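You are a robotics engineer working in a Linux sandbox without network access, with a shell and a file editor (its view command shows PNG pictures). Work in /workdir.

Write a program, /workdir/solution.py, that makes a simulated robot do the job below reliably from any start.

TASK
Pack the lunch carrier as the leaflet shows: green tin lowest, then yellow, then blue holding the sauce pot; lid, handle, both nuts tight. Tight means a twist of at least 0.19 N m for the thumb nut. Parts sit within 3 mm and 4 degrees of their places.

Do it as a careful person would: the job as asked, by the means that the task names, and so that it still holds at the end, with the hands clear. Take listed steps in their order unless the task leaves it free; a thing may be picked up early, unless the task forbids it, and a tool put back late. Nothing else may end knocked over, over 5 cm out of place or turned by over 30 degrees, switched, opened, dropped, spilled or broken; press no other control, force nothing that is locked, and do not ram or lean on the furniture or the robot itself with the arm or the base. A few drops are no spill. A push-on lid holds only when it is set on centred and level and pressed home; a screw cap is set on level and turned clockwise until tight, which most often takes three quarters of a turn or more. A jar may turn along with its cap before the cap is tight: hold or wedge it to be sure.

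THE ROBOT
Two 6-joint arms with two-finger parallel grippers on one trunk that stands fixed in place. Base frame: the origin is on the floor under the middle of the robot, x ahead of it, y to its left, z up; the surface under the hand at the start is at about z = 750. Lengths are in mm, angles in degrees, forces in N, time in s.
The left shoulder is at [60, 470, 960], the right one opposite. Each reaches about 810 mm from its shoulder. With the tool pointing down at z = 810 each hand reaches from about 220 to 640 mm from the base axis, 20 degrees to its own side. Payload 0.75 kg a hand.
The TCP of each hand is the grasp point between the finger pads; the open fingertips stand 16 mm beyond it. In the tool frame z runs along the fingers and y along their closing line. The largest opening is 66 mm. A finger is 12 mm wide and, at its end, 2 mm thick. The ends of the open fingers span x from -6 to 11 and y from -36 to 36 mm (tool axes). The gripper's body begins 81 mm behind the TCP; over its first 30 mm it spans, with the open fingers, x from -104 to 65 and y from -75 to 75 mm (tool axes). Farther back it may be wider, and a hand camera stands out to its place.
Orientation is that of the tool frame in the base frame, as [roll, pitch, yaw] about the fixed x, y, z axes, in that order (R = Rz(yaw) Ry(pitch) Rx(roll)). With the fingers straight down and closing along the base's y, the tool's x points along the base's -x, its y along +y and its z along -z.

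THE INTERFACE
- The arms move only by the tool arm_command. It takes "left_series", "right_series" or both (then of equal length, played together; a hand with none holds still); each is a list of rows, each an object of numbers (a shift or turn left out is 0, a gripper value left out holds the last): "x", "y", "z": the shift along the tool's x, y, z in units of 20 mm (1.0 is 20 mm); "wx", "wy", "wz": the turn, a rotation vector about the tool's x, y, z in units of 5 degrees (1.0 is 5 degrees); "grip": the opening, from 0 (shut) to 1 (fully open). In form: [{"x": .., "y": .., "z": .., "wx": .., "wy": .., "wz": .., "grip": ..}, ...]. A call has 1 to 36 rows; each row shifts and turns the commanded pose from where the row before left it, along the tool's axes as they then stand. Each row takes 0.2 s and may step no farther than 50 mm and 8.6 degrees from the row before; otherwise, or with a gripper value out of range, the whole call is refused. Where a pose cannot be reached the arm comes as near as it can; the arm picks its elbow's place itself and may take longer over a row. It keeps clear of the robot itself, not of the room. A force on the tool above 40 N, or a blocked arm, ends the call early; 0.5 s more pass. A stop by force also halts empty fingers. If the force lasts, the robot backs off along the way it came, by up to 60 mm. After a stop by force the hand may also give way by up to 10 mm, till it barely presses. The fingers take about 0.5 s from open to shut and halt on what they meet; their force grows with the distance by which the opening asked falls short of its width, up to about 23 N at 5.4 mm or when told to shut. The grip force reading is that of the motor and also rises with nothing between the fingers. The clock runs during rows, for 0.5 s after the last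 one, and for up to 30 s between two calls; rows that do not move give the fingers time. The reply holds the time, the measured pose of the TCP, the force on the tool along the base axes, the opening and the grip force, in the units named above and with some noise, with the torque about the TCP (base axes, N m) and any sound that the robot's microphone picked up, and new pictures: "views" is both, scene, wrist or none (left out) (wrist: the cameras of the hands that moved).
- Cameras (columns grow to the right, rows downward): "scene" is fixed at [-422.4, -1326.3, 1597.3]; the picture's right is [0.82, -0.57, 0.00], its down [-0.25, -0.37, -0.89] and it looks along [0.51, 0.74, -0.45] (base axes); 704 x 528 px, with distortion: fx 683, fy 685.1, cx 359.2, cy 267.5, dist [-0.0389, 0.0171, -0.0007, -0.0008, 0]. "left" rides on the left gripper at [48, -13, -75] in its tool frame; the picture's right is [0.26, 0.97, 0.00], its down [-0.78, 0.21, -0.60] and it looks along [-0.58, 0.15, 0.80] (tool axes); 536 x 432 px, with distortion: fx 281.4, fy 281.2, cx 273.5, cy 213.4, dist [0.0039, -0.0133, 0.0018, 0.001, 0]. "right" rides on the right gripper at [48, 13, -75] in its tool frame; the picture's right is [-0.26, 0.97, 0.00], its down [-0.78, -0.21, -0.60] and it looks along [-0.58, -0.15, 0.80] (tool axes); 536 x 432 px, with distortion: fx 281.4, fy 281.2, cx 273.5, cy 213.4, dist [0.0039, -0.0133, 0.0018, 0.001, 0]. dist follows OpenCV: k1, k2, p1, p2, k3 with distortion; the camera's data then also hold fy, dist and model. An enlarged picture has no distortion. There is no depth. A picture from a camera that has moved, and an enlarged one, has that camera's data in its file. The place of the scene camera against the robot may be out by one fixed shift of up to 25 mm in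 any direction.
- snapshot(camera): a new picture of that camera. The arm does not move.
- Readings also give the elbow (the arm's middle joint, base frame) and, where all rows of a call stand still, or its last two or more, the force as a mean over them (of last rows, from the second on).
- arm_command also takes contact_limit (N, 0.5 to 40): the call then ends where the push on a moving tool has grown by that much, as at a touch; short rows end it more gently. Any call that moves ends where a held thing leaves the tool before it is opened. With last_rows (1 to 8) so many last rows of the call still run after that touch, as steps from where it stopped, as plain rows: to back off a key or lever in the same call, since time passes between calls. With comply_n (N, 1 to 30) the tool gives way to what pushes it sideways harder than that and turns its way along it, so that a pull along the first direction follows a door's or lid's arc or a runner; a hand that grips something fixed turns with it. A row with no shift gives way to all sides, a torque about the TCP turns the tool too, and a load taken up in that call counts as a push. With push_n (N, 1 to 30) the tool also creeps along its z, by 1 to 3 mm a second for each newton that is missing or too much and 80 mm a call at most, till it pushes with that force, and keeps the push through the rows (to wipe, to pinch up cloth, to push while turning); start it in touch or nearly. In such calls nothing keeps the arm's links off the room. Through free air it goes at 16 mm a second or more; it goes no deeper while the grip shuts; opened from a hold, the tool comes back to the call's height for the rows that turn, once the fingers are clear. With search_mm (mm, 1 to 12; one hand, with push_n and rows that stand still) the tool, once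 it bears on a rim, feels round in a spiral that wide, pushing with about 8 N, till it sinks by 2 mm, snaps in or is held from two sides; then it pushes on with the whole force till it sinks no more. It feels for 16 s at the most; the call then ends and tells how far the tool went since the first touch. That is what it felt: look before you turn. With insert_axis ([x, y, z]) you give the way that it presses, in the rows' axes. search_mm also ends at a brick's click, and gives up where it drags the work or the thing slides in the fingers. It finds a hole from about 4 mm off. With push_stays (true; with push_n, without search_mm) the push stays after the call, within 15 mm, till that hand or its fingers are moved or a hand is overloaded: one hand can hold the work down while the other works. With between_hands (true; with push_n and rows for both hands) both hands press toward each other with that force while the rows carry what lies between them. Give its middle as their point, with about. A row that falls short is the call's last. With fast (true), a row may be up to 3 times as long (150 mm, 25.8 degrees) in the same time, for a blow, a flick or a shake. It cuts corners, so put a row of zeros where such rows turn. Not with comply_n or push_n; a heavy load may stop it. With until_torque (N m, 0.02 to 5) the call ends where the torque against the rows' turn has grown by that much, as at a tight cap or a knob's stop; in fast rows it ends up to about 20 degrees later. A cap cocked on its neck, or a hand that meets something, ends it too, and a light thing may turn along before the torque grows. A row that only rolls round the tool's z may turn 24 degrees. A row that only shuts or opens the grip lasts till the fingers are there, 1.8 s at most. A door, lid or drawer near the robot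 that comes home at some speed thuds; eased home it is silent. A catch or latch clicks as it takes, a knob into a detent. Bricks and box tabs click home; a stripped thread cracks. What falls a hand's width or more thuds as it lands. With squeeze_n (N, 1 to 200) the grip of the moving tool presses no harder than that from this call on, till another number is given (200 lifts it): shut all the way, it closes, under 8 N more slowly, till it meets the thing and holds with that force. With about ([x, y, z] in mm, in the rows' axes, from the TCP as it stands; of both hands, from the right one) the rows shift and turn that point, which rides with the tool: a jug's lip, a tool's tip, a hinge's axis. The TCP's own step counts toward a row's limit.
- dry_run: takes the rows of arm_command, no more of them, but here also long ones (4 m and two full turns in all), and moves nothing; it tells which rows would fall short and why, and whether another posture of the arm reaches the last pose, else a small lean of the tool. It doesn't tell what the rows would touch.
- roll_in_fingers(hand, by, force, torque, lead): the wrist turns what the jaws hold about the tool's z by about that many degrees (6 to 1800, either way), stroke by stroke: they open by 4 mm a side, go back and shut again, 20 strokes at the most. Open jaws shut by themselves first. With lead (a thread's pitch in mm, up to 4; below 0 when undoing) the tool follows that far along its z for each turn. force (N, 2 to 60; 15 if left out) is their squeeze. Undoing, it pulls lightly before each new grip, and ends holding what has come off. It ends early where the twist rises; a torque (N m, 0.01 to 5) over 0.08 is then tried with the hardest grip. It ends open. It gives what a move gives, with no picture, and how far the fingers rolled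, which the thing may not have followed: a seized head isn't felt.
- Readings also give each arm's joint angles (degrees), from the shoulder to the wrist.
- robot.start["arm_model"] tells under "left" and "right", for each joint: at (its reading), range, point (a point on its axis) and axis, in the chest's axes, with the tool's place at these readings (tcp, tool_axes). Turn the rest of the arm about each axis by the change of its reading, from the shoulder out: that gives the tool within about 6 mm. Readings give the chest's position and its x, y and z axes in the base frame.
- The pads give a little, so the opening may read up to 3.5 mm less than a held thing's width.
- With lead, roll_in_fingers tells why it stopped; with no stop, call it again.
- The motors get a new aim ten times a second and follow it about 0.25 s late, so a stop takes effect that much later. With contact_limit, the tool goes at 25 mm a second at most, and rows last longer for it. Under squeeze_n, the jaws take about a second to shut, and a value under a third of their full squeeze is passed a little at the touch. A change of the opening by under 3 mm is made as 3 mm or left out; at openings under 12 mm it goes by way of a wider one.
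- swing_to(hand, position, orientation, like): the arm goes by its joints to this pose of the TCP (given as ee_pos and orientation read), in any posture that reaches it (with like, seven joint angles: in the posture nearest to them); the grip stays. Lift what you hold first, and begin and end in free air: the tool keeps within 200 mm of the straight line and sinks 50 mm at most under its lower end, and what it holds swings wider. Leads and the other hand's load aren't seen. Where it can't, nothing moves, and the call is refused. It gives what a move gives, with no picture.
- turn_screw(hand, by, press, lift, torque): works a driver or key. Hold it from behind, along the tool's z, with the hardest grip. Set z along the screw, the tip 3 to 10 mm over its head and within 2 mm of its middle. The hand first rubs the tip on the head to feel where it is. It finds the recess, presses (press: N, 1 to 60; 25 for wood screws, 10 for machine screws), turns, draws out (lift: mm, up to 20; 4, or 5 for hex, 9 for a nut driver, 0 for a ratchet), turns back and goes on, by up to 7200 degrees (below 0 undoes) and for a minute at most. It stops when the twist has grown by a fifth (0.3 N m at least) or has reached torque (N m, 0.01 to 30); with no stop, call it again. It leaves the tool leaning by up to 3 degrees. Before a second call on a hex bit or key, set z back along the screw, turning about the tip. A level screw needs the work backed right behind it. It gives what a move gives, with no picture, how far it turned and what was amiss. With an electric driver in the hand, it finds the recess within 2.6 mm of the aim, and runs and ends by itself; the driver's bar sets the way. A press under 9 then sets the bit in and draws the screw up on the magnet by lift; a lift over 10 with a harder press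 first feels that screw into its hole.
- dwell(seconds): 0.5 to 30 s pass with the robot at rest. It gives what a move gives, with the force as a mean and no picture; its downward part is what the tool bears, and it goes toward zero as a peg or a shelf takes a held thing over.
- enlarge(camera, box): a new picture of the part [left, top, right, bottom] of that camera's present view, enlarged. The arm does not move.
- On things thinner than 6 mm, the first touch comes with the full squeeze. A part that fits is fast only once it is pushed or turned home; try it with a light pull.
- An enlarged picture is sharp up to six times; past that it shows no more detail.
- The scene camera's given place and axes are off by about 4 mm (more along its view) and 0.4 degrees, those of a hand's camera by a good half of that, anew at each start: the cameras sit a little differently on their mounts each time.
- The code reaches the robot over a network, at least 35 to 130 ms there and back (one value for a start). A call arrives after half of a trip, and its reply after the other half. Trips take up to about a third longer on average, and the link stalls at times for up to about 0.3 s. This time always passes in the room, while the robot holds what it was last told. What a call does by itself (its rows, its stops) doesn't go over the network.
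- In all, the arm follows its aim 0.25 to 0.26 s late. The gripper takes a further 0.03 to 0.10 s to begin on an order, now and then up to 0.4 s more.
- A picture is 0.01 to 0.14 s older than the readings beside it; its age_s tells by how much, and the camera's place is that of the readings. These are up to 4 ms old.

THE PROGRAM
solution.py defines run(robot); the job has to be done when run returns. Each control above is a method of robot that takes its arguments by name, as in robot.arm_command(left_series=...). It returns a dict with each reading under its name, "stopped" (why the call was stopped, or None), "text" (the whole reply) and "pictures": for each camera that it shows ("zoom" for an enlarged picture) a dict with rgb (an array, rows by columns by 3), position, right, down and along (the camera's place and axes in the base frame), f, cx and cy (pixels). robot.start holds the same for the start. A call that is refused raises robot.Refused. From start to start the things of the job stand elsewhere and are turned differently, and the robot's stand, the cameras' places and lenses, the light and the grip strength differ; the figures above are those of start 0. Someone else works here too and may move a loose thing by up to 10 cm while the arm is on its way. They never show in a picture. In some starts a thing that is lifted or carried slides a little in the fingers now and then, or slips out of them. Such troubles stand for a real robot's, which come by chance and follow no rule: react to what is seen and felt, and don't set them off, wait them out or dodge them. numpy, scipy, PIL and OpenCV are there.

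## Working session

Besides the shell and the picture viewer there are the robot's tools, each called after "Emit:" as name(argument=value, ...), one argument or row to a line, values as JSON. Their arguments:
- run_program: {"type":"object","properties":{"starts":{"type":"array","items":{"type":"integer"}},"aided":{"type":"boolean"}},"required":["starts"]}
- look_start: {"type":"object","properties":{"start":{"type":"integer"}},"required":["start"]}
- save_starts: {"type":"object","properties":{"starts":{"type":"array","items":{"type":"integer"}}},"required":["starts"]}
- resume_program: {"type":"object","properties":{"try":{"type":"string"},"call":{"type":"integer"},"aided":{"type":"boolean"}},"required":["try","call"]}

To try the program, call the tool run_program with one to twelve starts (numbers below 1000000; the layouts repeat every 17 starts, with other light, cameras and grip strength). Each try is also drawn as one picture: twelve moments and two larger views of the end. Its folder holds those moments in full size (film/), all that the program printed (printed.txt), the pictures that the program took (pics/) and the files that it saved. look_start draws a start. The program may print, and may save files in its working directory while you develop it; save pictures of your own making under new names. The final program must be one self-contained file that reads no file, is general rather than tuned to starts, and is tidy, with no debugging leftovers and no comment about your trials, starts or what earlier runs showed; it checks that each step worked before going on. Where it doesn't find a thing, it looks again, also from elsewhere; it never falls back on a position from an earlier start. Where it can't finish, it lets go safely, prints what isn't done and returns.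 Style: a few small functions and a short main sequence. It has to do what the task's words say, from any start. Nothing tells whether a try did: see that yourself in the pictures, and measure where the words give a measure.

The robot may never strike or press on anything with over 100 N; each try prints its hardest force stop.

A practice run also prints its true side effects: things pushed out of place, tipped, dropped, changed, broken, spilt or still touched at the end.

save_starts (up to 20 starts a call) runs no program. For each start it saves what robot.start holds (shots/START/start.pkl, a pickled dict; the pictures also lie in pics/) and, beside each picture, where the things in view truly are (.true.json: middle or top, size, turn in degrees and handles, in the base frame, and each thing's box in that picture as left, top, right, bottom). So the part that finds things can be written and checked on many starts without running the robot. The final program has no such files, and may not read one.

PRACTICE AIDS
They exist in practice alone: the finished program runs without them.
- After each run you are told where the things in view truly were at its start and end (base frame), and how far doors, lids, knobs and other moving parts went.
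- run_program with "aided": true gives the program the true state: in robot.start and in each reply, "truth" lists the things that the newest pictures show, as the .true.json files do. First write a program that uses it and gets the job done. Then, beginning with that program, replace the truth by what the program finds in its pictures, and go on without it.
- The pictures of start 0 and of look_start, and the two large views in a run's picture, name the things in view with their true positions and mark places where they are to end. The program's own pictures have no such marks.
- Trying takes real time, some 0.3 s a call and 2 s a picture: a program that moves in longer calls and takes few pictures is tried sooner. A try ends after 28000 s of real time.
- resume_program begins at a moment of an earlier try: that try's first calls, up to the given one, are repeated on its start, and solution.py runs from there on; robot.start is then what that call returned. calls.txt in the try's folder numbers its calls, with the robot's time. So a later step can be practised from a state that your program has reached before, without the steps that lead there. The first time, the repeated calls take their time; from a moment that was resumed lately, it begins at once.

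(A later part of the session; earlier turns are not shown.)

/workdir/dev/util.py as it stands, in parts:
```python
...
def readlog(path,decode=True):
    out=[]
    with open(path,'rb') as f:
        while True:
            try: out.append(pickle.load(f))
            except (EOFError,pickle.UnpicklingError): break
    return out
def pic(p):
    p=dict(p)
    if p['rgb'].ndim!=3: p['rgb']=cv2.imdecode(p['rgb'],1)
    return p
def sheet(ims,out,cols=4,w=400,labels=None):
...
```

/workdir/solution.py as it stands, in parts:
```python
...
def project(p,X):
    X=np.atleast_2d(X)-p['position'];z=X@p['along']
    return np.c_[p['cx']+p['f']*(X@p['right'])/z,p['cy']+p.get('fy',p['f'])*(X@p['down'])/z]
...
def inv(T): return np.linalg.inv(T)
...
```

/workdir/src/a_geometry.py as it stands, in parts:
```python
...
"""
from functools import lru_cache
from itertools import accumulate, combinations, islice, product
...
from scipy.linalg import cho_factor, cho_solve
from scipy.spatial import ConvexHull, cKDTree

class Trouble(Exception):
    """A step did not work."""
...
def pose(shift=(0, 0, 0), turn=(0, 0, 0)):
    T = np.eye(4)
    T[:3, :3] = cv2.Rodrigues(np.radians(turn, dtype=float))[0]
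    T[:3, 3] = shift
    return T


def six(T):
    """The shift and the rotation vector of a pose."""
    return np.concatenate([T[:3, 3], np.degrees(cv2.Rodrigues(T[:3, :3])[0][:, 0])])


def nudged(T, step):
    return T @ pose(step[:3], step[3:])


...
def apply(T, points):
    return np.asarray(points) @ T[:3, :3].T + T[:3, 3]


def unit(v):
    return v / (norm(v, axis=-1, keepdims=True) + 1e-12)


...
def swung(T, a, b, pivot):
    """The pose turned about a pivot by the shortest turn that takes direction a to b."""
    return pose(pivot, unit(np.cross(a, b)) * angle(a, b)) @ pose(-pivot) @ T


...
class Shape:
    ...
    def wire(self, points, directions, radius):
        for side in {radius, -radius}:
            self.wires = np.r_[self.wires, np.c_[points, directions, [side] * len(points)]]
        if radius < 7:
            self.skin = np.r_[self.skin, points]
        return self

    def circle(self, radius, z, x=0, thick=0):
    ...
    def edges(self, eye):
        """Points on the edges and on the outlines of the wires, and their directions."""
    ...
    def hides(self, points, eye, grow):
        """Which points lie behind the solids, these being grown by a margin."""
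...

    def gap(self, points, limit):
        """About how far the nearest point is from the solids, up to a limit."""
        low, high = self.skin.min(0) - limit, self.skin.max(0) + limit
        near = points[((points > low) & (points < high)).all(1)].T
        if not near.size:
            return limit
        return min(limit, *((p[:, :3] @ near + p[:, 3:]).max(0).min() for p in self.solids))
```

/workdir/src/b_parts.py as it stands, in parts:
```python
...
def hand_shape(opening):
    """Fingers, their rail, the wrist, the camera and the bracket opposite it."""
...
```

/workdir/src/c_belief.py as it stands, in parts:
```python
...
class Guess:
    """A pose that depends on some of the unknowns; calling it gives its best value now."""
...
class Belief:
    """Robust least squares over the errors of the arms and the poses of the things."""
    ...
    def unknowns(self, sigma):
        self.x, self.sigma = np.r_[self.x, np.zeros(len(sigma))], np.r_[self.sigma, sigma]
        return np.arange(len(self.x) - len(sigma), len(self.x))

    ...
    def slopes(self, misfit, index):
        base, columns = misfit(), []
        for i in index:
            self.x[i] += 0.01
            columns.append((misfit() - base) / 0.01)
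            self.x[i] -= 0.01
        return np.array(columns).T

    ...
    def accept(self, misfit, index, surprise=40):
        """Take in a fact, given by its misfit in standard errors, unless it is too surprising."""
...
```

```bash
cd /workdir/src && python - <<'E'
s=open('a_geometry.py').read()
s=s.replace("""        if radius < 7:
            self.skin = np.r_[self.skin, points]
""","""        if radius < 7:
            around = np.resize([X, Y, -X, -Y, Z], points.shape)
            self.skin = np.r_[self.skin, points + radius * around]
""")
s=s.replace("""    def gap(self, points, limit):
        \"\"\"About how far the nearest point is from the solids, up to a limit.\"\"\"
        low, high = self.skin.min(0) - limit, self.skin.max(0) + limit
        near = points[((points > low) & (points < high)).all(1)].T
        if not near.size:
            return limit
        return min(limit, *((p[:, :3] @ near + p[:, 3:]).max(0).min() for p in self.solids))
""","""    @cached_property
    def middle(self):
        return (self.skin.min(0) + self.skin.max(0)) / 2

    @cached_property
    def size(self):
        return norm(self.skin - self.middle, axis=1).max()

    def gap(self, T, cloud, limit=40):
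        \"\"\"About how far the solids, at pose T, are from a cloud of points; at most the limit.\"\"\"
        near = cloud[norm(cloud - apply(T, self.middle), axis=1) < self.size + limit]
        near = apply(inv(T), near).T
        return min((p[:, :3] @ near + p[:, 3:]).max(0).min(initial=limit) for p in self.solids)
""").replace("from functools import lru_cache","from functools import cached_property, lru_cache").replace("import ConvexHull, cKDTree","import ConvexHull")
open('a_geometry.py','w').write(s)
E
cat > d_arm.py <<'E'
# ------------------------------------------------------------------------------ the arms

UPPER, BEND, FORE, HAND = 305.85, 11.23, 300, 199.7
LOWEST = np.array([-100, -70, 22, -165, 15, -172])
HIGHEST = np.array([100, 66, 150, 165, 122, 172])
LAG = np.array([0.1, 0.9, 0.3, 0.15, 0.22, 0.2])  # by which friction holds each joint back
OPEN = 66
ARM_DOUBT = [2, 2, 2, 3, 3, 3,  # joint zeros
             0.01, 1, 1, 1, 1, 1,  # sag of the joints under weight
             8, 8, 8, 1, 1, 1,  # seat of the arm on the trunk
             2, 2, 2, 0.3, 0.3, 0.3]  # seat of the camera on the hand


class Arm:
    def __init__(self, robot, side, belief):
        self.robot, self.side, self.belief = robot, side, belief
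        self.sign = 1 if side == "right" else -1
        self.shoulder = np.array([60, -470 * self.sign, 960])
        self.errors = belief.unknowns(ARM_DOUBT)
        self.other, self.load, self.opening = None, None, OPEN
        self.read(robot.start)
        self.restart()
        self.mount = inv(self.reading) @ camera_pose(robot.start["pictures"][side])
        self.gaze = swung(self.mount, self.mount[:3, 2], -self.mount[:3, 3], self.mount[:3, 3])

    def read(self, reply):
        roll, pitch, yaw = reply[self.side + "_orientation"]
        self.reading = pose(reply[self.side + "_ee_pos"], yaw * Z)
        self.reading = self.reading @ pose(turn=pitch * Y) @ pose(turn=roll * X)
        coarse, fine = np.delete(reply[self.side + "_joint angles"], 2), self.solve(self.reading)
        self.q = fine if abs(fine - coarse).max() < 2 else coarse
        self.width = reply[self.side + "_grip_width"]

    def restart(self):
        """Take it that the robot now aims at the pose that it reads."""
        self.aim, self.goal = self.reading, self.q
        self.way, self.bias, self.wobble = np.zeros(6), np.zeros(6), None

    def links(self, q):
        """The frames at the six joints; the last one is the tool."""
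        s = self.sign
        steps = [pose(self.shoulder, s * q[0] * Z), pose(turn=(q[1] + BEND) * Y),
                 pose(UPPER * Z, (q[2] - BEND) * Y), pose(FORE * Z, s * q[3] * Z),
                 pose(turn=q[4] * Y), pose(HAND * Z, s * q[5] * Z)]
        return list(accumulate(steps, np.matmul))

    def solve(self, T):
        """Joint angles for a tool pose; out of reach the arm comes out straight."""
        x, y, z = wrist = T[:3, 3] - HAND * T[:3, 2] - self.shoulder
        elbow = np.arccos(min(1, (wrist @ wrist - UPPER ** 2 - FORE ** 2) / (2 * UPPER * FORE)))
        lean = np.arctan2(np.hypot(x, y), z)
        lean -= np.arctan2(FORE * np.sin(elbow), UPPER + FORE * np.cos(elbow))
        yaw, lean, elbow = np.degrees([np.arctan2(y, x), lean, elbow])
        R = (pose(turn=yaw * Z) @ pose(turn=(lean + elbow) * Y)).T @ T
        a, b, c = np.degrees(np.arctan2([R[1, 2], np.hypot(*R[:2, 2]), R[2, 1]],
                                        [R[0, 2], R[2, 2], -R[2, 0]]))
        s = self.sign
        return np.array([s * yaw, lean - BEND, elbow + BEND, s * a, b, s * c])

    def slack(self, q):
        """By how much the joints truly stand beyond their readings."""
        x, links = self.belief.x[self.errors], np.array(self.links(q))
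        axes = links[range(6), :3, [2, 1, 1, 2, 1, 2]]
        weight = apply(links[5], (-15, 0, -110)) - links[:, :3, 3]
        lever = axes[:, 1] * weight[:, 0] - axes[:, 0] * weight[:, 1]
        return x[:6] + x[6:12] * lever / [500, 500, 300, 90, 90, 15]

    def seat(self):
        return nudged(pose(self.shoulder), self.belief.x[self.errors[12:18]]) @ pose(-self.shoulder)

    def tool(self, q):
        """Where the tool truly is at these joint readings."""
        return self.seat() @ self.links(q + self.slack(q))[5]

    def joints(self, T):
        """The joint readings at which the tool is truly at T, or None out of reach."""
        q = self.solve(inv(self.seat()) @ T)
        if q[2] < LOWEST[2] - 2:
            return None
        q = q - self.slack(q - self.slack(q))
        return q if (q > LOWEST).all() and (q < HIGHEST).all() else None

    def place(self, reading):
        """Where something that rides on the hand truly is now, given where it is read."""
        q, offset = self.q, inv(self.links(self.q)[5]) @ reading
        return Guess(lambda: self.tool(q) @ offset, self.errors[:18])

    @property
    def where(self):
        return self.place(self.reading)

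    def camera(self, picture):
        """Where a picture was taken.  All from one halt share the same small extra error."""
        self.wobble = self.wobble or self.belief.near(pose(), 0.3, 0.05)
        seat = Guess(lambda: nudged(pose(), self.belief.x[self.errors[18:]]), self.errors[18:])
        return self.place(camera_pose(picture)) @ seat @ self.wobble

    def bodies(self, q, opening):
        tool = self.tool(q)
        load = [(self.load.shape, tool @ self.load.local())] if self.load else []
        return [(hand_shape(round(opening)), tool), (FOREARM, self.links(q)[2]), *load]

    def call(self, name, **arguments):
        reply = getattr(self.robot, name)(**arguments)
        self.read(reply)
        self.other.read(reply)
        return reply

    def send(self, rows, **options):
        for first in range(0, len(rows), 36):
            series = {self.side + "_series": rows[first:first + 36]}
            reply = self.call("arm_command", **series, **options)
            if reply["stopped"] or "out of reach" in reply["text"]:
                self.restart()
                raise Trouble(f"the {self.side} arm stopped: {reply['stopped'] or 'out of reach'}")

    def follow(self, path, free=True, **options):
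        """Go through joint angles, a row each, aiming ahead by what friction takes.

        If the path ends in free air, what is still missing there is made up for from then on.
        """
        rows = []
        for q in path:
            self.way = np.where(abs(q - self.goal) > 0.03, np.sign(q - self.goal), self.way)
            start, self.goal = self.aim, q
            step = six(inv(start) @ self.links(q + LAG * self.way + self.bias)[5])
            count = int(max(norm(step[:3]) / 48, norm(step[3:]) / 8.4)) + 1
            for i in range(count):
                aim = nudged(start, step * (i + 1) / count)
                row = six(inv(self.aim) @ aim) / [20, 20, 20, 5, 5, 5]
                rows.append(dict(zip(("x", "y", "z", "wx", "wy", "wz"), row.tolist())))
                self.aim = aim
        self.wobble = None
        self.send(rows + [{}], **options)
        if free:
            self.bias = np.clip(self.bias + self.goal - self.q, -2, 2)

    def line(self, start, end, stride):
        """Joint angles along a straight line of the tool."""
        step = six(inv(start) @ end)
        count = int(max(norm(step[:3]), 3 * norm(step[3:])) / stride) + 1
        path = [self.joints(nudged(start, step * (i + 1) / count)) for i in range(count)]
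        if any(q is None for q in path):
            raise Trouble(f"out of the {self.side} arm's reach")
        return path

    def glide(self, T, stride=6, **options):
        self.follow(self.line(self.tool(self.goal), T, stride), **options)

    def grip(self, opening, **options):
        if opening != self.opening:
            self.opening = opening
            self.send([{"grip": opening / OPEN}], **options)


E
cat > e_vision.py <<'E'
# ------------------------------------------------------------------------------ pictures


def camera_pose(picture):
    T = pose(picture["position"])
    u, _, v = np.linalg.svd(np.c_[picture["right"], picture["down"], picture["along"]])
    T[:3, :3] = u @ v
    return T


def sample(image, pixels):
    return cv2.remap(image, pixels.astype(np.float32), None, cv2.INTER_LINEAR)


def slopes_of(rgb, blur):
    image = cv2.GaussianBlur(16 * np.sqrt(rgb.astype(np.float32) + 8), (0, 0), blur)
    return [cv2.Sobel(image, -1, dx, 1 - dx, scale=blur / 3.2) for dx in (1, 0)]


def grain_of(rgb, blur):
    """The direction of edges as a doubled angle, of a length up to 1 for clear edges."""
    gx, gy = slopes_of(rgb, blur)
    grain = np.dstack([(gx * gx - gy * gy).sum(2), (2 * gx * gy).sum(2)])
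    return grain / (norm(grain, axis=2, keepdims=True) + 15 ** 2)


def stencil(pixels, normals):
    """A template of edges to slide over a grain, and where its corner lies."""
    pixels = np.round(pixels).astype(int)
    corner, (nx, ny) = pixels.min(0), normals.T
    x, y = (pixels - corner).T
    template = np.zeros((y.max() + 1, x.max() + 1, 2), np.float32)
    np.add.at(template, (y, x), np.c_[nx * nx - ny * ny, 2 * nx * ny] / len(x))
    return template, corner


class View:
    """An undistorted picture, where it was taken, and the bodies that may be in the way."""

    def __init__(self, picture, where, bodies):
        self.rgb, self.where, self.bodies = picture["rgb"], where, bodies
        self.f, self.centre = picture["f"], np.array([picture["cx"], picture["cy"]])
        self.size, self.T = np.array(self.rgb.shape[1::-1]), where()
        self.slopes = {blur: slopes_of(self.rgb, blur) for blur in (1, 1.6)}

    def project(self, points):
        local = apply(inv(self.T), points)
        return self.centre + self.f * local[..., :2] / np.maximum(local[..., 2:], 1)

    def ray(self, pixel):
        return self.T[:3, :3] @ np.r_[pixel - self.centre, self.f]

    def shows(self, points, own=()):
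        pixels = self.project(points)
        inside = ((pixels > 3) & (pixels < self.size - 4)).all(1)
        return inside & in_sight(points, self.T[:3, 3], self.bodies, own)

    def outline(self, shape, T, seen=None):
        """The edge points of a shape that show, their pixels and their normals there."""
        points, directions = shape.edges(apply(inv(T), self.T[:3, 3]))
        seen = self.shows(apply(T, points), [(shape, T)]) if seen is None else seen
        if seen.sum() < 30:
            raise Trouble("out of sight")
        pixels = self.project(apply(T, points[seen]))
        along = unit(self.project(apply(T, (points + directions / 10)[seen])) - pixels)
        return seen, points[seen], pixels, along[:, ::-1] * (-1, 1)

    def match(self, pixels, normals, reach):
        """How far along each normal the nearest clear edge lies, and how sure that is."""
        steps = np.arange(-reach - 1, reach + 1.1, 0.5)
        across = pixels[:, None] + steps[:, None] * normals[:, None]
        gx, gy = (sample(g, across) for g in self.slopes[1 if reach < 5 else 1.6])
        nx, ny = normals[:, None, :1], normals[:, None, 1:]
        slope, askew = norm(gx * nx + gy * ny, axis=2), norm(gy * nx - gx * ny, axis=2)
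        before, here, after = slope[:, :-2], slope[:, 1:-1], slope[:, 2:]
        sure = (here >= before) & (here > after) & (here > 7) & (here > 1.8 * askew[:, 1:-1])
        sure = sure * here / (here + 25)
        best = range(len(pixels)), (sure * np.exp(-(1.5 * steps[1:-1] / reach) ** 2)).argmax(1)
        bend = np.minimum((before - 2 * here + after)[best], -1e-6)
        fine = np.clip((before - after)[best] / bend, -1, 1) / 4
        return steps[best[1] + 1] + fine, sure[best]

    def search(self, shape, poses, reach):
        """Slide each pose over the picture by up to reach (mm); the best fitting come first."""
        eye, found = self.T[:3, 3], []
        reach = int(reach * self.f / norm(poses[0][:3, 3] - eye) / 2) + 1
        grain = np.pad(grain_of(cv2.pyrDown(self.rgb), 1.2), [(reach,) * 2] * 2 + [(0, 0)])
        for T in poses:
            _, _, pixels, normals = self.outline(shape, T)
            template, (x, y) = stencil(pixels / 2, normals)
            rows, columns = np.add(template.shape[:2], 2 * reach)
            scores = cv2.matchTemplate(grain[y:y + rows, x:x + columns], template, cv2.TM_CCORR)
            _, score, _, best = cv2.minMaxLoc(scores)
            old, new = pixels.mean(0), pixels.mean(0) + 2 * np.subtract(best, reach)
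            found.append((score, swung(T, self.ray(old), self.ray(new), eye)))
        return [T for _, T in sorted(found, key=lambda item: -item[0])]

    def fit(self, shape, start):
        """Draw a pose onto the edges; gives the share that fit, the pose and its covariance."""
        T, seen, prior = start, None, np.diag(np.repeat([30.0, 8.0], 3) ** -2)
        for turn, reach in enumerate((10, 8, 6, 4, 3, 3, 2, 2)):
            seen, points, pixels, normals = self.outline(shape, T, seen if turn % 3 else None)
            miss, sure = self.match(pixels, normals, reach)
            local = inv(self.T) @ T
            pull = np.c_[self.f * normals, ((self.centre - pixels) * normals).sum(1)]
            pull = pull / apply(local, points)[:, 2:] @ local[:3, :3]
            J, step = np.c_[pull, np.radians(np.cross(points, pull))], np.zeros(6)
            for width in (0.6, 0.6, 0.3, 0.3, 0.3):
                weight = sure * (2 / reach / (1 + ((miss - J @ step) / reach / width) ** 2)) ** 2
                spread = inv(J.T * weight @ J + prior)
                step = spread @ (J.T * weight @ miss + prior @ six(inv(T) @ start))
            T = nudged(T, step)
        return np.mean((sure > 0) & (abs(miss - J @ step) < 1)), T, spread

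    def misfit(self, where, T, spread):
        """How far a guess is from a pose fitted in this picture, in standard errors."""
        eye = apply(inv(T), self.T[:3, 3])
        depth = np.r_[0.002 * eye, 0, 0, 0]
        spread = 2 * spread + np.outer(depth, depth) + np.diag(np.repeat([0.1, 0.15], 3) ** 2)
        scale, seen = inv(np.linalg.cholesky(spread)), inv(T) @ self.T
        camera = self.where
        return (lambda: scale @ six(seen @ inv(camera()) @ where())), (camera @ where).index


def in_sight(points, eye, bodies, own=()):
    """Which points no body hides from the eye; own bodies are those they lie on."""
    clear, middle = np.ones(len(points), bool), points.mean(0)
    size, ray = norm(points - middle, axis=1).max(), middle - eye
    for grow, group in ((-0.25, own), (1.5, bodies)):
        for shape, T in group:
            off = apply(T, shape.middle) - eye
            if norm(off - ray * np.clip(off @ ray / (ray @ ray), 0, 1)) < size + shape.size:
                clear &= ~shape.hides(apply(inv(T), points), apply(inv(T), eye), grow)
    return clear


E
cd /workdir; cat > dev/mk.py <<'E'
import glob,sys
def source(): return ''.join(open(f).read() for f in sorted(glob.glob('/workdir/src/[a-z]_*.py')))
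if __name__=='__main__':
    s=source()
    open('/workdir/dev/sol.py','w').write(s)
    for f in sys.argv[1:]: s+='\n\n'+open('/workdir/dev/'+f).read()
    open('/workdir/solution.py','w').write(s.rstrip()+'\n')
E
python dev/mk.py; python - <<'E'
import pickle
d=pickle.load(open('/workdir/tmp/cal2.pkl','rb'));print(len(d),{k:(type(v),v if k!='p' else v.keys()) for k,v in d[0].items()})
print(pickle.load(open('/workdir/runs/007_start1/tags.pkl','rb'))[:2] if 1 else '')
E
```

```text
162 {'run': (<class 'str'>, '007_start1'), 'n': (<class 'int'>, 4), 'kind': (<class 'str'>, 'tin'), 't': (<class 'dict'>, {'name': 'yellow food tin', 'centre': [441.0, -220.0, 779.0], 'size': [158.0, 104.0, 43.0], 'yaw': -91.0, 'tilt': 0, 'foot_top_z': [758.0, 801.0]}), 'p': (<class 'dict'>, dict_keys(['position', 'right', 'down', 'along', 'f', 'cx', 'cy', 'age_s', 'rgb'])), 'T': (<class 'numpy.ndarray'>, array([[-2.34940698e-02,  9.99466840e-01,  2.26729790e-02,
         4.35860389e+02],
       [-9.99709331e-01, -2.33649248e-02, -5.94421908e-03,
        -2.24883251e+02],
       [-5.41129741e-03, -2.28060426e-02,  9.99725263e-01,
         7.58668497e+02],
       [ 0.00000000e+00,  0.00000000e+00,  0.00000000e+00,
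         1.00000000e+00]])), 's': (<class 'numpy.float64'>, np.float64(0.8508064516129032)), 'side': (<class 'str'>, 'right'), 'q': (<class 'numpy.ndarray'>, array([ 35.7,  42. ,  46.7,  10.8, 119.2,  31.6])), 'qp': (<class 'numpy.ndarray'>, array([51. , 12.1, 83.5,  0.2, 84.9, 50.8])), 'mount': (<class 'numpy.ndarray'>, array([[-2.55814398e-01, -7.75580822e-01, -5.76955575e-01,
         4.78496950e+01],
       [ 9.66736006e-01, -2.05291176e-01, -1.52501674e-01,
         1.12456904e+01],
       [-8.83814870e-05, -5.96850468e-01,  8.02474276e-01,
        -7.45308066e+01],
       [ 0.00000000e+00,  0.00000000e+00,  0.00000000e+00,
         1.00000000e+00]]))}
({4: {'name': 'yellow food tin', 'centre': [441.0, -220.0, 779.0], 'size': [158.0, 104.0, 43.0], 'yaw': -91.0, 'tilt': 0, 'foot_top_z': [758.0, 801.0]}, 6: {'name': 'yellow food tin', 'centre': [441.0, -220.0, 779.0], 'size': [158.0, 104.0, 43.0], 'yaw': -91.0, 'tilt': 0, 'foot_top_z': [758.0, 801.0]}, 8: {'name': 'yellow food tin', 'centre': [441.0, -220.0, 779.0], 'size': [158.0, 104.0, 43.0], 'yaw': -91.0, 'tilt': 0, 'foot_top_z': [758.0, 801.0]}, 10: {'name': 'yellow food tin', 'centre': [441.0, -220.0, 779.0], 'size': [158.0, 104.0, 43.0], 'yaw': -91.0, 'tilt': 0, 'foot_top_z': [758.0, 801.0]}, 12: {'name': 'yellow food tin', 'centre': [441.0, -220.0, 779.0], 'size': [158.0, 104.0, 43.0], 'yaw': -91.0, 'tilt': 0, 'foot_top_z': [758.0, 801.0]}, 14: {'name': 'yellow food tin', 'centre': [441.0, -220.0, 779.0], 'size': [158.0, 104.0, 43.0], 'yaw': -91.0, 'tilt': 0, 'foot_top_z': [758.0, 801.0]}, 16: {'name': 'yellow food tin', 'centre': [441.0, -220.0, 779.0], 'size': [158.0, 104.0, 43.0], 'yaw': -91.0, 'tilt': 0, 'foot_top_z': [758.0, 801.0]}, 18: {'name': 'yellow food tin', 'centre': [441.0, -220.0, 779.0], 'size':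 [158.0, 104.0, 43.0], 'yaw': -91.0, 'tilt': 0, 'foot_top_z': [758.0, 801.0]}, 20: {'name': 'yellow food tin', 'centre': [441.0, -220.0, 779.0], 'size': [158.0, 104.0, 43.0], 'yaw': -91.0, 'tilt': 0, 'foot_top_z': [758.0, 801.0]}, 22: {'name': 'yellow food tin', 'centre': [441.0, -220.0, 779.0], 'size': [158.0, 104.0, 43.0], 'yaw': -91.0, 'tilt': 0, 'foot_top_z': [758.0, 801.0]}, 24: {'name': 'yellow food tin', 'centre': [441.0, -220.0, 779.0], 'size': [158.0, 104.0, 43.0], 'yaw': -91.0, 'tilt': 0, 'foot_top_z': [758.0, 801.0]}, 26: {'name': 'yellow food tin', 'centre': [441.0, -220.0, 779.0], 'size': [158.0, 104.0, 43.0], 'yaw': -91.0, 'tilt': 0, 'foot_top_z': [758.0, 801.0]}, 28: {'name': 'yellow food tin', 'centre': [441.0, -220.0, 779.0], 'size': [158.0, 104.0, 43.0], 'yaw': -91.0, 'tilt': 0, 'foot_top_z': [758.0, 801.0]}, 30: {'name': 'yellow food tin', 'centre': [441.0, -220.0, 779.0], 'size': [158.0, 104.0, 43.0], 'yaw': -91.0, 'tilt': 0, 'foot_top_z': [758.0, 801.0]}, 32: {'name': 'yellow food tin', 'centre': [441.0, -220.0, 779.0], 'size': [158.0, 104.0, 43.0], 'yaw': -91.0, 'tilt': 0, 'foot_top_z': [758.0, 801.0]}, 34: {'name': 'yellow food tin', 'centre': [441.0, -220.0, 779.0], 'size': [158.0, 104.0, 43.0], 'yaw': -91.0, 'tilt': 0, 'foot_top_z': [758.0, 801.0]}, 36: {'name': 'yellow food tin', 'centre': [441.0, -220.0, 779.0], 'size': [158.0, 104.0, 43.0], 'yaw': -91.0, 'tilt': 0, 'foot_top_z': [758.0, 801.0]}, 38: {'name': 'yellow food tin', 'centre': [441.0, -220.0, 779.0], 'size': [158.0, 104.0, 43.0], 'yaw': -91.0, 'tilt': 0, 'foot_top_z': [758.0, 801.0]}, 40: {'name': 'carrier lid', 'centre': [482.0, -414.0, 768.0], 'size': [158.0, 104.0, 20.0], 'yaw': 27.0, 'tilt': 0, 'foot_top_z': [758.0, 778.0]}, 42: {'name': 'carrier lid', 'centre': [482.0, -414.0, 768.0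], 'size': [158.0, 104.0, 20.0], 'yaw': 27.0, 'tilt': 0, 'foot_top_z': [758.0, 778.0]}, 44: {'name': 'carrier lid', 'centre': [482.0, -414.0, 768.0], 'size': [158.0, 104.0, 20.0], 'yaw': 27.0, 'tilt': 0, 'foot_top_z': [758.0, 778.0]}, 46: {'name': 'carrier lid', 'centre': [482.0, -414.0, 768.0], 'size': [158.0, 104.0, 20.0], 'yaw': 27.0, 'tilt': 0, 'foot_top_z': [758.0, 778.0]}, 48: {'name': 'carrier lid', 'centre': [482.0, -414.0, 768.0], 'size': [158.0, 104.0, 20.0], 'yaw': 27.0, 'tilt': 0, 'foot_top_z': [758.0, 778.0]}, 50: {'name': 'carrier lid', 'centre': [482.0, -414.0, 768.0], 'size': [158.0, 104.0, 20.0], 'yaw': 27.0, 'tilt': 0, 'foot_top_z': [758.0, 778.0]}, 52: {'name': 'carrier lid', 'centre': [482.0, -414.0, 768.0], 'size': [158.0, 104.0, 20.0], 'yaw': 27.0, 'tilt': 0, 'foot_top_z': [758.0, 778.0]}, 54: {'name': 'carrier lid', 'centre': [482.0, -414.0, 768.0], 'size': [158.0, 104.0, 20.0], 'yaw': 27.0, 'tilt': 0, 'foot_top_z': [758.0, 778.0]}, 56: {'name': 'carrier lid', 'centre': [482.0, -414.0, 768.0], 'size': [158.0, 104.0, 20.0], 'yaw': 27.0, 'tilt': 0, 'foot_top_z': [758.0, 778.0]}, 58: {'name': 'carrier lid', 'centre': [482.0, -414.0, 768.0], 'size': [158.0, 104.0, 20.0], 'yaw': 27.0, 'tilt': 0, 'foot_top_z': [758.0, 778.0]}, 60: {'name': 'carrier frame', 'centre': [524.0, -36.0, 839.0], 'size': [156.0, 112.0, 162.0], 'yaw': -91.0, 'tilt': 0, 'foot_top_z': [758.0, 920.0]}, 62: {'name': 'carrier frame', 'centre': [524.0, -36.0, 839.0], 'size': [156.0, 112.0, 162.0], 'yaw': -91.0, 'tilt': 0, 'foot_top_z': [758.0, 920.0]}, 64: {'name': 'carrier frame', 'centre': [524.0, -36.0, 839.0], 'size': [156.0, 112.0, 162.0], 'yaw': -91.0, 'tilt': 0, 'foot_top_z': [758.0, 920.0]}, 66: {'name': 'carrier frame', 'centre': [524.0, -36.0, 839.0], 'size': [156.0, 112.0, 162.0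], 'yaw': -91.0, 'tilt': 0, 'foot_top_z': [758.0, 920.0]}, 68: {'name': 'carrier frame', 'centre': [524.0, -36.0, 839.0], 'size': [156.0, 112.0, 162.0], 'yaw': -91.0, 'tilt': 0, 'foot_top_z': [758.0, 920.0]}, 70: {'name': 'carrier frame', 'centre': [524.0, -36.0, 839.0], 'size': [156.0, 112.0, 162.0], 'yaw': -91.0, 'tilt': 0, 'foot_top_z': [758.0, 920.0]}, 72: {'name': 'carrier frame', 'centre': [524.0, -36.0, 839.0], 'size': [156.0, 112.0, 162.0], 'yaw': -91.0, 'tilt': 0, 'foot_top_z': [758.0, 920.0]}, 74: {'name': 'carrier frame', 'centre': [524.0, -36.0, 839.0], 'size': [156.0, 112.0, 162.0], 'yaw': -91.0, 'tilt': 0, 'foot_top_z': [758.0, 920.0]}, 76: {'name': 'carrier handle', 'centre': [414.0, -30.0, 781.0], 'size': [158.0, 20.0, 46.0], 'yaw': -91.0, 'tilt': 0, 'foot_top_z': [758.0, 804.0]}, 78: {'name': 'carrier handle', 'centre': [414.0, -30.0, 781.0], 'size': [158.0, 20.0, 46.0], 'yaw': -91.0, 'tilt': 0, 'foot_top_z': [758.0, 804.0]}, 80: {'name': 'carrier handle', 'centre': [414.0, -30.0, 781.0], 'size': [158.0, 20.0, 46.0], 'yaw': -91.0, 'tilt': 0, 'foot_top_z': [758.0, 804.0]}, 82: {'name': 'thumb nut', 'centre': [526.0, -188.0, 765.0], 'size': [26.0, 26.0, 14.0], 'yaw': -109.0, 'tilt': 0, 'foot_top_z': [758.0, 772.0]}, 84: {'name': 'thumb nut', 'centre': [526.0, -188.0, 765.0], 'size': [26.0, 26.0, 14.0], 'yaw': -109.0, 'tilt': 0, 'foot_top_z': [758.0, 772.0]}, 86: {'name': 'thumb nut', 'centre': [526.0, -188.0, 765.0], 'size': [26.0, 26.0, 14.0], 'yaw': -109.0, 'tilt': 0, 'foot_top_z': [758.0, 772.0]}, 89: {'name': 'green food tin', 'centre': [532.0, 148.0, 779.0], 'size': [158.0, 104.0, 43.0], 'yaw': -91.0, 'tilt': 0, 'foot_top_z': [758.0, 801.0]}, 91: {'name': 'green food tin', 'centre': [532.0, 148.0, 779.0], 'size': [158.0, 104.0, 43.0], 'yaw': -91.0, 'tilt':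 0, 'foot_top_z': [758.0, 801.0]}, 93: {'name': 'green food tin', 'centre': [532.0, 148.0, 779.0], 'size': [158.0, 104.0, 43.0], 'yaw': -91.0, 'tilt': 0, 'foot_top_z': [758.0, 801.0]}, 95: {'name': 'green food tin', 'centre': [532.0, 148.0, 779.0], 'size': [158.0, 104.0, 43.0], 'yaw': -91.0, 'tilt': 0, 'foot_top_z': [758.0, 801.0]}, 97: {'name': 'green food tin', 'centre': [532.0, 148.0, 779.0], 'size': [158.0, 104.0, 43.0], 'yaw': -91.0, 'tilt': 0, 'foot_top_z': [758.0, 801.0]}, 99: {'name': 'green food tin', 'centre': [532.0, 148.0, 779.0], 'size': [158.0, 104.0, 43.0], 'yaw': -91.0, 'tilt': 0, 'foot_top_z': [758.0, 801.0]}, 101: {'name': 'green food tin', 'centre': [532.0, 148.0, 779.0], 'size': [158.0, 104.0, 43.0], 'yaw': -91.0, 'tilt': 0, 'foot_top_z': [758.0, 801.0]}, 103: {'name': 'green food tin', 'centre': [532.0, 148.0, 779.0], 'size': [158.0, 104.0, 43.0], 'yaw': -91.0, 'tilt': 0, 'foot_top_z': [758.0, 801.0]}, 105: {'name': 'green food tin', 'centre': [532.0, 148.0, 779.0], 'size': [158.0, 104.0, 43.0], 'yaw': -91.0, 'tilt': 0, 'foot_top_z': [758.0, 801.0]}, 107: {'name': 'green food tin', 'centre': [532.0, 148.0, 779.0], 'size': [158.0, 104.0, 43.0], 'yaw': -91.0, 'tilt': 0, 'foot_top_z': [758.0, 801.0]}, 109: {'name': 'green food tin', 'centre': [532.0, 148.0, 779.0], 'size': [158.0, 104.0, 43.0], 'yaw': -91.0, 'tilt': 0, 'foot_top_z': [758.0, 801.0]}, 111: {'name': 'green food tin', 'centre': [532.0, 148.0, 779.0], 'size': [158.0, 104.0, 43.0], 'yaw': -91.0, 'tilt': 0, 'foot_top_z': [758.0, 801.0]}, 113: {'name': 'green food tin', 'centre': [532.0, 148.0, 779.0], 'size': [158.0, 104.0, 43.0], 'yaw': -91.0, 'tilt': 0, 'foot_top_z': [758.0, 801.0]}, 115: {'name': 'green food tin', 'centre': [532.0, 148.0, 779.0], 'size': [158.0, 104.0, 43.0], 'yaw': -91.0,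 'tilt': 0, 'foot_top_z': [758.0, 801.0]}, 117: {'name': 'green food tin', 'centre': [532.0, 148.0, 779.0], 'size': [158.0, 104.0, 43.0], 'yaw': -91.0, 'tilt': 0, 'foot_top_z': [758.0, 801.0]}, 119: {'name': 'green food tin', 'centre': [532.0, 148.0, 779.0], 'size': [158.0, 104.0, 43.0], 'yaw': -91.0, 'tilt': 0, 'foot_top_z': [758.0, 801.0]}, 121: {'name': 'blue food tin', 'centre': [478.0, 376.0, 779.0], 'size': [158.0, 104.0, 43.0], 'yaw': -18.0, 'tilt': 0, 'foot_top_z': [758.0, 801.0]}, 123: {'name': 'blue food tin', 'centre': [478.0, 376.0, 779.0], 'size': [158.0, 104.0, 43.0], 'yaw': -18.0, 'tilt': 0, 'foot_top_z': [758.0, 801.0]}, 125: {'name': 'blue food tin', 'centre': [478.0, 376.0, 779.0], 'size': [158.0, 104.0, 43.0], 'yaw': -18.0, 'tilt': 0, 'foot_top_z': [758.0, 801.0]}, 127: {'name': 'blue food tin', 'centre': [478.0, 376.0, 779.0], 'size': [158.0, 104.0, 43.0], 'yaw': -18.0, 'tilt': 0, 'foot_top_z': [758.0, 801.0]}, 129: {'name': 'blue food tin', 'centre': [478.0, 376.0, 779.0], 'size': [158.0, 104.0, 43.0], 'yaw': -18.0, 'tilt': 0, 'foot_top_z': [758.0, 801.0]}, 131: {'name': 'blue food tin', 'centre': [478.0, 376.0, 779.0], 'size': [158.0, 104.0, 43.0], 'yaw': -18.0, 'tilt': 0, 'foot_top_z': [758.0, 801.0]}, 133: {'name': 'blue food tin', 'centre': [478.0, 376.0, 779.0], 'size': [158.0, 104.0, 43.0], 'yaw': -18.0, 'tilt': 0, 'foot_top_z': [758.0, 801.0]}, 135: {'name': 'blue food tin', 'centre': [478.0, 376.0, 779.0], 'size': [158.0, 104.0, 43.0], 'yaw': -18.0, 'tilt': 0, 'foot_top_z': [758.0, 801.0]}, 137: {'name': 'blue food tin', 'centre': [478.0, 376.0, 779.0], 'size': [158.0, 104.0, 43.0], 'yaw': -18.0, 'tilt': 0, 'foot_top_z': [758.0, 801.0]}, 139: {'name': 'blue food tin', 'centre': [478.0, 376.0, 779.0], 'size': [158.0, 104.0, 43.0], 'yaw': -18.0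, 'tilt': 0, 'foot_top_z': [758.0, 801.0]}, 141: {'name': 'blue food tin', 'centre': [478.0, 376.0, 779.0], 'size': [158.0, 104.0, 43.0], 'yaw': -18.0, 'tilt': 0, 'foot_top_z': [758.0, 801.0]}, 143: {'name': 'blue food tin', 'centre': [478.0, 376.0, 779.0], 'size': [158.0, 104.0, 43.0], 'yaw': -18.0, 'tilt': 0, 'foot_top_z': [758.0, 801.0]}, 145: {'name': 'carrier frame', 'centre': [524.0, -36.0, 839.0], 'size': [156.0, 112.0, 162.0], 'yaw': -91.0, 'tilt': 0, 'foot_top_z': [758.0, 920.0]}, 147: {'name': 'carrier frame', 'centre': [524.0, -36.0, 839.0], 'size': [156.0, 112.0, 162.0], 'yaw': -91.0, 'tilt': 0, 'foot_top_z': [758.0, 920.0]}, 149: {'name': 'carrier frame', 'centre': [524.0, -36.0, 839.0], 'size': [156.0, 112.0, 162.0], 'yaw': -91.0, 'tilt': 0, 'foot_top_z': [758.0, 920.0]}, 151: {'name': 'carrier frame', 'centre': [524.0, -36.0, 839.0], 'size': [156.0, 112.0, 162.0], 'yaw': -91.0, 'tilt': 0, 'foot_top_z': [758.0, 920.0]}, 153: {'name': 'carrier frame', 'centre': [524.0, -36.0, 839.0], 'size': [156.0, 112.0, 162.0], 'yaw': -91.0, 'tilt': 0, 'foot_top_z': [758.0, 920.0]}, 155: {'name': 'carrier frame', 'centre': [524.0, -36.0, 839.0], 'size': [156.0, 112.0, 162.0], 'yaw': -91.0, 'tilt': 0, 'foot_top_z': [758.0, 920.0]}, 157: {'name': 'carrier frame', 'centre': [524.0, -36.0, 839.0], 'size': [156.0, 112.0, 162.0], 'yaw': -91.0, 'tilt': 0, 'foot_top_z': [758.0, 920.0]}, 159: {'name': 'carrier frame', 'centre': [524.0, -36.0, 839.0], 'size': [156.0, 112.0, 162.0], 'yaw': -91.0, 'tilt': 0, 'foot_top_z': [758.0, 920.0]}, 161: {'name': 'red sauce pot', 'centre': [440.0, 192.0, 769.0], 'size': [36.0, 36.0, 23.0], 'yaw': 41.0, 'tilt': 0, 'foot_top_z': [758.0, 781.0]}, 163: {'name': 'red sauce pot', 'centre': [440.0, 192.0, 769.0], 'size': [36.0, 36.0, 23.0], 'yaw': 41.0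, 'tilt': 0, 'foot_top_z': [758.0, 781.0]}, 165: {'name': 'red sauce pot', 'centre': [440.0, 192.0, 769.0], 'size': [36.0, 36.0, 23.0], 'yaw': 41.0, 'tilt': 0, 'foot_top_z': [758.0, 781.0]}}, {'stopped': None, 'text': 'time_s: 0.0\nleft_ee_pos: [393.4, 142.4, 973.5]\nleft_orientation: [179.5, -0.5, 179.9]\nleft_contact_force: [-0.6, 0.5, 0.0]\nleft_torque: [-0.02, -0.03, 0.01]\nleft_grip_width: 66.1\nleft_gripper_force: 0.0\nleft_joint angles: [44.5, 23.1, 0.0, 74.4, 0.0, 83.2, 44.4]\nleft_elbow: [183.0, 348.9, 1213.0]\nright_ee_pos: [322.8, -145.0, 1011.3]\nright_orientation: [-179.6, -0.3, -179.8]\nright_contact_force: [0.3, 0.6, -0.1]\nright_torque: [0.0, -0.01, 0.0]\nright_grip_width: 66.1\nright_gripper_force: 0.0\nright_joint angles: [51.0, 12.1, 0.0, 83.6, 0.1, 84.8, 50.8]\nright_elbow: [135.9, -375.9, 1240.9]\nchest position: [-0.1, -0.2, 960.2]\nchest axes: [[1.0, 0.0, 0.0], [0.0, 1.0, 0.0], [0.0, 0.0, 1.0]]', 'time_s': 0.0, 'left_ee_pos': [393.4, 142.4, 973.5], 'left_orientation': [179.5, -0.5, 179.9], 'left_contact_force': [-0.6, 0.5, 0.0], 'left_torque': [-0.02, -0.03, 0.01], 'left_grip_width': 66.1, 'left_gripper_force': 0.0, 'left_joint angles': [44.5, 23.1, 0.0, 74.4, 0.0, 83.2, 44.4], 'left_elbow': [183.0, 348.9, 1213.0], 'right_ee_pos': [322.8, -145.0, 1011.3], 'right_orientation': [-179.6, -0.3, -179.8], 'right_contact_force': [0.3, 0.6, -0.1], 'right_torque': [0.0, -0.01, 0.0], 'right_grip_width': 66.1, 'right_gripper_force': 0.0, 'right_joint angles': [51.0, 12.1, 0.0, 83.6, 0.1, 84.8, 50.8], 'right_elbow': [135.9, -375.9, 1240.9], 'chest position': [-0.1, -0.2, 960.2], 'chest axes': [[1.0, 0.0, 0.0], [0.0, 1.0, 0.0], [0.0, 0.0, 1.0]], 'truth': [{'name': 'carrier frame', 'centre': [524.0, -36.0, 839.0], 'size': [156.0, 112.0, 162.0], 'yaw': -91.0, 'tilt':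 0, 'foot_top_z': [758.0, 920.0]}, {'name': 'green food tin', 'centre': [532.0, 148.0, 779.0], 'size': [158.0, 104.0, 43.0], 'yaw': -91.0, 'tilt': 0, 'foot_top_z': [758.0, 801.0]}, {'name': 'yellow food tin', 'centre': [441.0, -220.0, 779.0], 'size': [158.0, 104.0, 43.0], 'yaw': -91.0, 'tilt': 0, 'foot_top_z': [758.0, 801.0]}, {'name': 'blue food tin', 'centre': [478.0, 376.0, 779.0], 'size': [158.0, 104.0, 43.0], 'yaw': -18.0, 'tilt': 0, 'foot_top_z': [758.0, 801.0]}, {'name': 'red sauce pot', 'centre': [440.0, 192.0, 769.0], 'size': [36.0, 36.0, 23.0], 'yaw': 41.0, 'tilt': 0, 'foot_top_z': [758.0, 781.0]}, {'name': 'carrier lid', 'centre': [482.0, -414.0, 768.0], 'size': [158.0, 104.0, 20.0], 'yaw': 27.0, 'tilt': 0, 'foot_top_z': [758.0, 778.0]}, {'name': 'carrier handle', 'centre': [414.0, -30.0, 781.0], 'size': [158.0, 20.0, 46.0], 'yaw': -91.0, 'tilt': 0, 'foot_top_z': [758.0, 804.0]}, {'name': 'thumb nut', 'centre': [526.0, -188.0, 765.0], 'size': [26.0, 26.0, 14.0], 'yaw': -109.0, 'tilt': 0, 'foot_top_z': [758.0, 772.0]}, {'name': 'thumb nut', 'centre': [374.0, -116.0, 762.0], 'size': [26.0, 26.0, 14.0], 'yaw': -153.0, 'tilt': 52, 'foot_top_z': [744.0, 779.0]}, {'name': 'long bamboo board', 'centre': [489.0, -36.0, 754.0], 'size': [860.0, 215.0, 8.0], 'yaw': -91.0, 'tilt': 0, 'foot_top_z': [750.0, 758.0]}, {'name': 'lunch leaflet', 'centre': [713.0, -35.0, 874.0], 'size': [280.0, 183.0, 248.0], 'yaw': -90.0, 'tilt': 0, 'foot_top_z': [750.0, 998.0]}, {'name': 'rice crumb', 'centre': [662.0, -226.0, 753.0], 'size': [7.0, 9.0, 6.0], 'yaw': -90.0, 'tilt': 0, 'foot_top_z': [750.0, 756.0]}], 'arm_model': {'left': {'at': [44.52, 23.12, 0.01, 74.4, 0.02, 83.23, 44.39], 'range': [[-175.0, 175.0], [-104.0, 70.0], [0.0, 0.0], [2.0, 178.0], [-175.0, 175.0], [-105.0, 126.0], [-175.0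, 175.0]], 'point': [[60.0, 470.0, -48.0], [60.0, 470.0, 0.0], [60.0, 470.0, 0.0], [183.0, 349.0, 252.5], [324.4, 210.0, 226.4], [395.1, 140.5, 213.3], [394.1, 141.4, 108.5]], 'axis': [[0.0, 0.0, -1.0], [0.7011, 0.713, 0.0], [0.0, 0.0, 0.0], [0.7011, 0.713, 0.0], [-0.7069, 0.6951, 0.1309], [0.7011, 0.713, -0.0003], [0.0095, -0.0089, 0.9999]], 'slides': [False, False, False, False, False, False, False], 'tcp': [393.3, 142.3, 13.5], 'tool_axes': [[-1.0, 0.0014, 0.0087], [0.0015, 1.0, 0.0089], [-0.0087, 0.0089, -0.9999]]}, 'right': {'at': [51.0, 12.11, 0.0, 83.6, 0.08, 84.81, 50.79], 'range': [[-175.0, 175.0], [-104.0, 70.0], [0.0, 0.0], [2.0, 178.0], [-175.0, 175.0], [-105.0, 126.0], [-175.0, 175.0]], 'point': [[60.0, -470.0, -48.1], [60.0, -470.0, 0.0], [60.0, -470.0, 0.0], [136.2, -375.8, 280.8], [261.5, -221.2, 261.0], [324.1, -143.9, 251.0], [323.4, -144.5, 146.3]], 'axis': [[0.0, 0.0, 1.0], [-0.7771, 0.6293, 0.0], [0.0, 0.0, 0.0], [-0.7771, 0.6293, 0.0], [0.6262, 0.7733, -0.0994], [-0.7771, 0.6294, 0.0014], [-0.0068, -0.0062, -1.0]], 'slides': [False, False, False, False, False, False, False], 'tcp': [322.8, -145.1, 51.3], 'tool_axes': [[-1.0, -0.0028, 0.006], [-0.0028, 1.0, -0.0061], [-0.006, -0.0061, -1.0]]}}})
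```

```bash
cd /workdir; cat > tmp/t1.py <<'E'
import os; os.environ['OMP_NUM_THREADS']='1'
import sys,pickle,time; sys.path.insert(0,'/workdir/dev')
from sol import *
from util import readlog,pic,sheet
np.set_printoptions(precision=2,suppress=True,linewidth=200)
SH={'tin':TIN,'lid':LID,'handle':HANDLE,'frame':FRAME,'nut':NUT,'pot':POT}
def draw(v,sh,T,k=2):
    im=cv2.resize(v.rgb,None,fx=k,fy=k,interpolation=cv2.INTER_CUBIC)
    _,P,U,N=v.outline(sh,T);d,w=v.match(U,N,2)
    for u,n,dd,ww in zip(U,N,d,w):
        t=np.array([n[1],-n[0]])*1.5;f=lambda p:tuple(int(x) for x in ((p+.5)*k-.5)*16)
        cv2.line(im,f(u-t),f(u+t),(0,255,255) if ww>0 and abs(dd)<1 else (255,0,255),1,cv2.LINE_AA,4)
    return im
run=sys.argv[1]
tags,start=pickle.load(open(f'runs/{run}/tags.pkl','rb'));L=readlog(f'runs/{run}/log.pkl')
start['pictures']=pickle.load(open('shots/%s/start.pkl'%run.split('start')[1],'rb'))['pictures']
R=type('R',(),{'start':start});B=Belief();A={s:Arm(R,s,B) for s in('left','right')}
W={};t0=time.time();out={};ims=[]
for n,name,kw,r in L:
    if name!='enlarge':
        for a in A.values(): a.read(r);a.wobble=None
        continue
    if n not in tags: continue
    t=tags[n];a=A[kw['camera']];p=pic(r['pictures']['zoom']);sh=SH[t['name'].split()[-1]]
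    Tt=pose([*t['centre'][:2],758],t['yaw']*Z)
    if t['name'] not in W:
        w=W[t['name']]=B.near(Tt,10,10);B.accept(lambda w=w:(w()[2,[0,1,3]]-[0,0,758])/[.001,.001,.15],w.index)
    w=W[t['name']]
    v=View(p,a.camera(p),a.bodies(a.q,66)+[(SH[k.split()[-1]],g()) for k,g in W.items() if g is not w])
    try:
        P=v.search(sh,[nudged(w(),[0,0,0,0,0,y]) for y in (-4,0,4)],25)
        s,T,C=max((v.fit(sh,P[i]) for i in range(2)),key=lambda f:f[0])
    except Trouble: print(n,'oos');continue
    m,idx=v.misfit(w,T,C);pre=six(inv(w())@T)
    ok=s>.5 and B.accept(m,idx)
    out.setdefault(t['name'],[]).append('%.2f%s'%(s,'' if ok else '!'))
    if not ok: ims.append(draw(v,sh,T));print(n,t['name'],round(s,2),pre)
for k,v in out.items(): print(k,*v,six(W[k]()))
print('time',time.time()-t0)
E=np.array([f[0]() for f in B.facts if len(f[0]())==6]);print('rms',np.sqrt((E**2).mean(0)),np.sort((E**2).sum(1))[-8:])
for a in A.values(): print(B.x[a.errors])
print('wobble',B.x[B.sigma==.3].std(),B.x[B.sigma==.05].std())
if ims: sheet(ims[:9],'tmp/m.png',3,640)
E
python tmp/t1.py 007_start9; python tmp/t1.py 007_start1
```

```text
Traceback (most recent call last):
  File "/workdir/tmp/t1.py", line 15, in <module>
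    tags,start=pickle.load(open(f'runs/{run}/tags.pkl','rb'));L=readlog(f'runs/{run}/log.pkl')
    ^^^^^^^^^^
ValueError: too many values to unpack (expected 2)
Traceback (most recent call last):
  File "/workdir/tmp/t1.py", line 15, in <module>
    tags,start=pickle.load(open(f'runs/{run}/tags.pkl','rb'));L=readlog(f'runs/{run}/log.pkl')
    ^^^^^^^^^^
ValueError: too many values to unpack (expected 2)
```

```bash
cd /workdir; sed -i "s/tags.pkl','rb'));L/tags.pkl','rb'))[:2];L/" tmp/t1.py; python tmp/t1.py 007_start9; python tmp/t1.py 007_start1
```

```text
yellow food tin 0.82 0.87 0.80 0.89 0.85 0.86 0.72 0.79 0.84 0.87 0.88 0.82 0.78 0.76 0.88 0.79 0.80 0.87 [ 350.96 -249.42  758.18    0.09   -0.07  -90.04]
carrier lid 0.87 0.90 0.78 0.90 0.85 0.85 0.83 0.85 0.83 0.90 [ 458.35 -435.9   757.98   -0.01    0.01   11.99]
carrier frame 0.78 0.69 0.79 0.72 0.71 0.73 0.78 0.63 0.73 0.76 0.73 0.74 0.75 0.76 0.74 0.73 [432.52 -64.35 757.99  -0.11   0.11 -90.04]
carrier handle 0.90 0.82 0.77 [321.91 -58.16 757.94   0.01  -0.02 -90.09]
thumb nut 1.00 1.00 0.89 [ 436.93 -176.92  757.87    0.01    0.01  -15.19]
green food tin 0.91 0.93 0.78 0.81 0.85 0.80 0.79 0.79 0.76 0.85 0.83 0.81 0.82 0.79 0.82 0.74 [434.8  121.22 758.13   0.09  -0.04 -89.89]
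blue food tin 0.80 0.89 0.80 0.94 0.80 0.72 0.85 0.78 0.80 0.87 0.81 0.90 [411.2  310.61 758.03  -0.04   0.03  32.77]
red sauce pot 0.82 0.90 0.84 [296.29  59.39 757.9    0.     0.03  37.11]
time 11.693680763244629
rms [0.65 0.6  1.01 0.81 0.68 0.46] [10.09 10.95 14.33 14.45 15.68 16.4  19.48 19.63]
[-0.95 -0.38  0.31  1.64  0.02  1.01 -0.   -0.24 -0.3   0.16 -0.05 -0.02 -0.82 -1.07  1.91  0.12  1.06  0.05 -1.02 -0.14  4.02 -0.18  0.13  0.13]
[ 0.25  0.33  0.05 -3.38 -0.41 -2.73  0.   -0.64  0.06  0.3   0.25  0.18 -0.43  3.97  6.6  -0.5   0.5   0.29  1.53  2.36  0.79 -0.07  0.05 -0.03]
wobble 0.07686241019798476 0.011479701937520107
89 green food tin 0.47 [ 4.75 -4.61 -1.99 -2.83 -2.98  4.48]
165 red sauce pot 0.9 [ 2.8   0.42 -7.3   0.45 -6.43 -3.98]
yellow food tin 0.84 0.74 0.78 0.91 0.87 0.81 0.86 0.89 0.76 0.79 0.83 0.96 0.77 0.90 0.95 0.85 0.84 0.85 [ 442.83 -219.99  758.31    0.11   -0.15  -91.46]
carrier lid 0.81 0.90 0.84 0.86 0.88 0.80 0.88 0.85 0.84 0.84 [ 481.32 -414.7   757.85   -0.03    0.08   26.81]
carrier frame 0.71 0.76 0.74 0.74 0.73 0.72 0.72 0.68 0.74 0.72 0.75 0.76 0.73 0.75 0.75 0.73 [528.02 -37.18 757.98  -0.13   0.21 -91.69]
carrier handle 0.81 0.80 0.84 [417.4  -28.73 757.98   0.02  -0.02 -91.58]
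thumb nut 0.91 0.94 0.89 [ 527.74 -189.12  757.92   -0.01   -0.01 -108.28]
green food tin 0.47! 0.82 0.76 0.87 0.85 0.80 0.94 0.78 0.85 0.85 0.84 0.81 0.85 0.83 0.84 0.83 [534.81 147.44 758.28   0.09  -0.2  -91.32]
blue food tin 0.85 0.98 0.86 0.70 0.83 0.79 0.79 0.81 0.88 0.98 0.82 0.82 [479.56 374.99 757.93   0.05   0.07 -18.44]
red sauce pot 0.79 0.84 0.90! [442.28 190.74 757.91  -0.    -0.    40.41]
time 11.065409898757935
rms [0.69 0.41 1.13 0.82 0.62 0.4 ] [ 8.35  9.18 10.87 11.36 16.17 18.54 22.03 31.98]
[ 1.25  0.2  -0.19 -4.6  -1.86 -2.86  0.    0.19 -0.11 -0.5   0.51 -0.17 -4.13 -5.05  5.82 -0.11  0.65 -0.02  1.85 -0.46 -0.81  0.25  0.15  0.09]
[-0.31 -0.43 -0.23 -2.08 -1.28 -0.2   0.   -0.03 -0.22 -0.07  0.04  0.1  -6.73  7.96  3.45 -0.37  0.98  0.22  1.53  0.09 -1.49  0.31 -0.01 -0.05]
wobble 0.08077198031329534 0.011444191205848352
```

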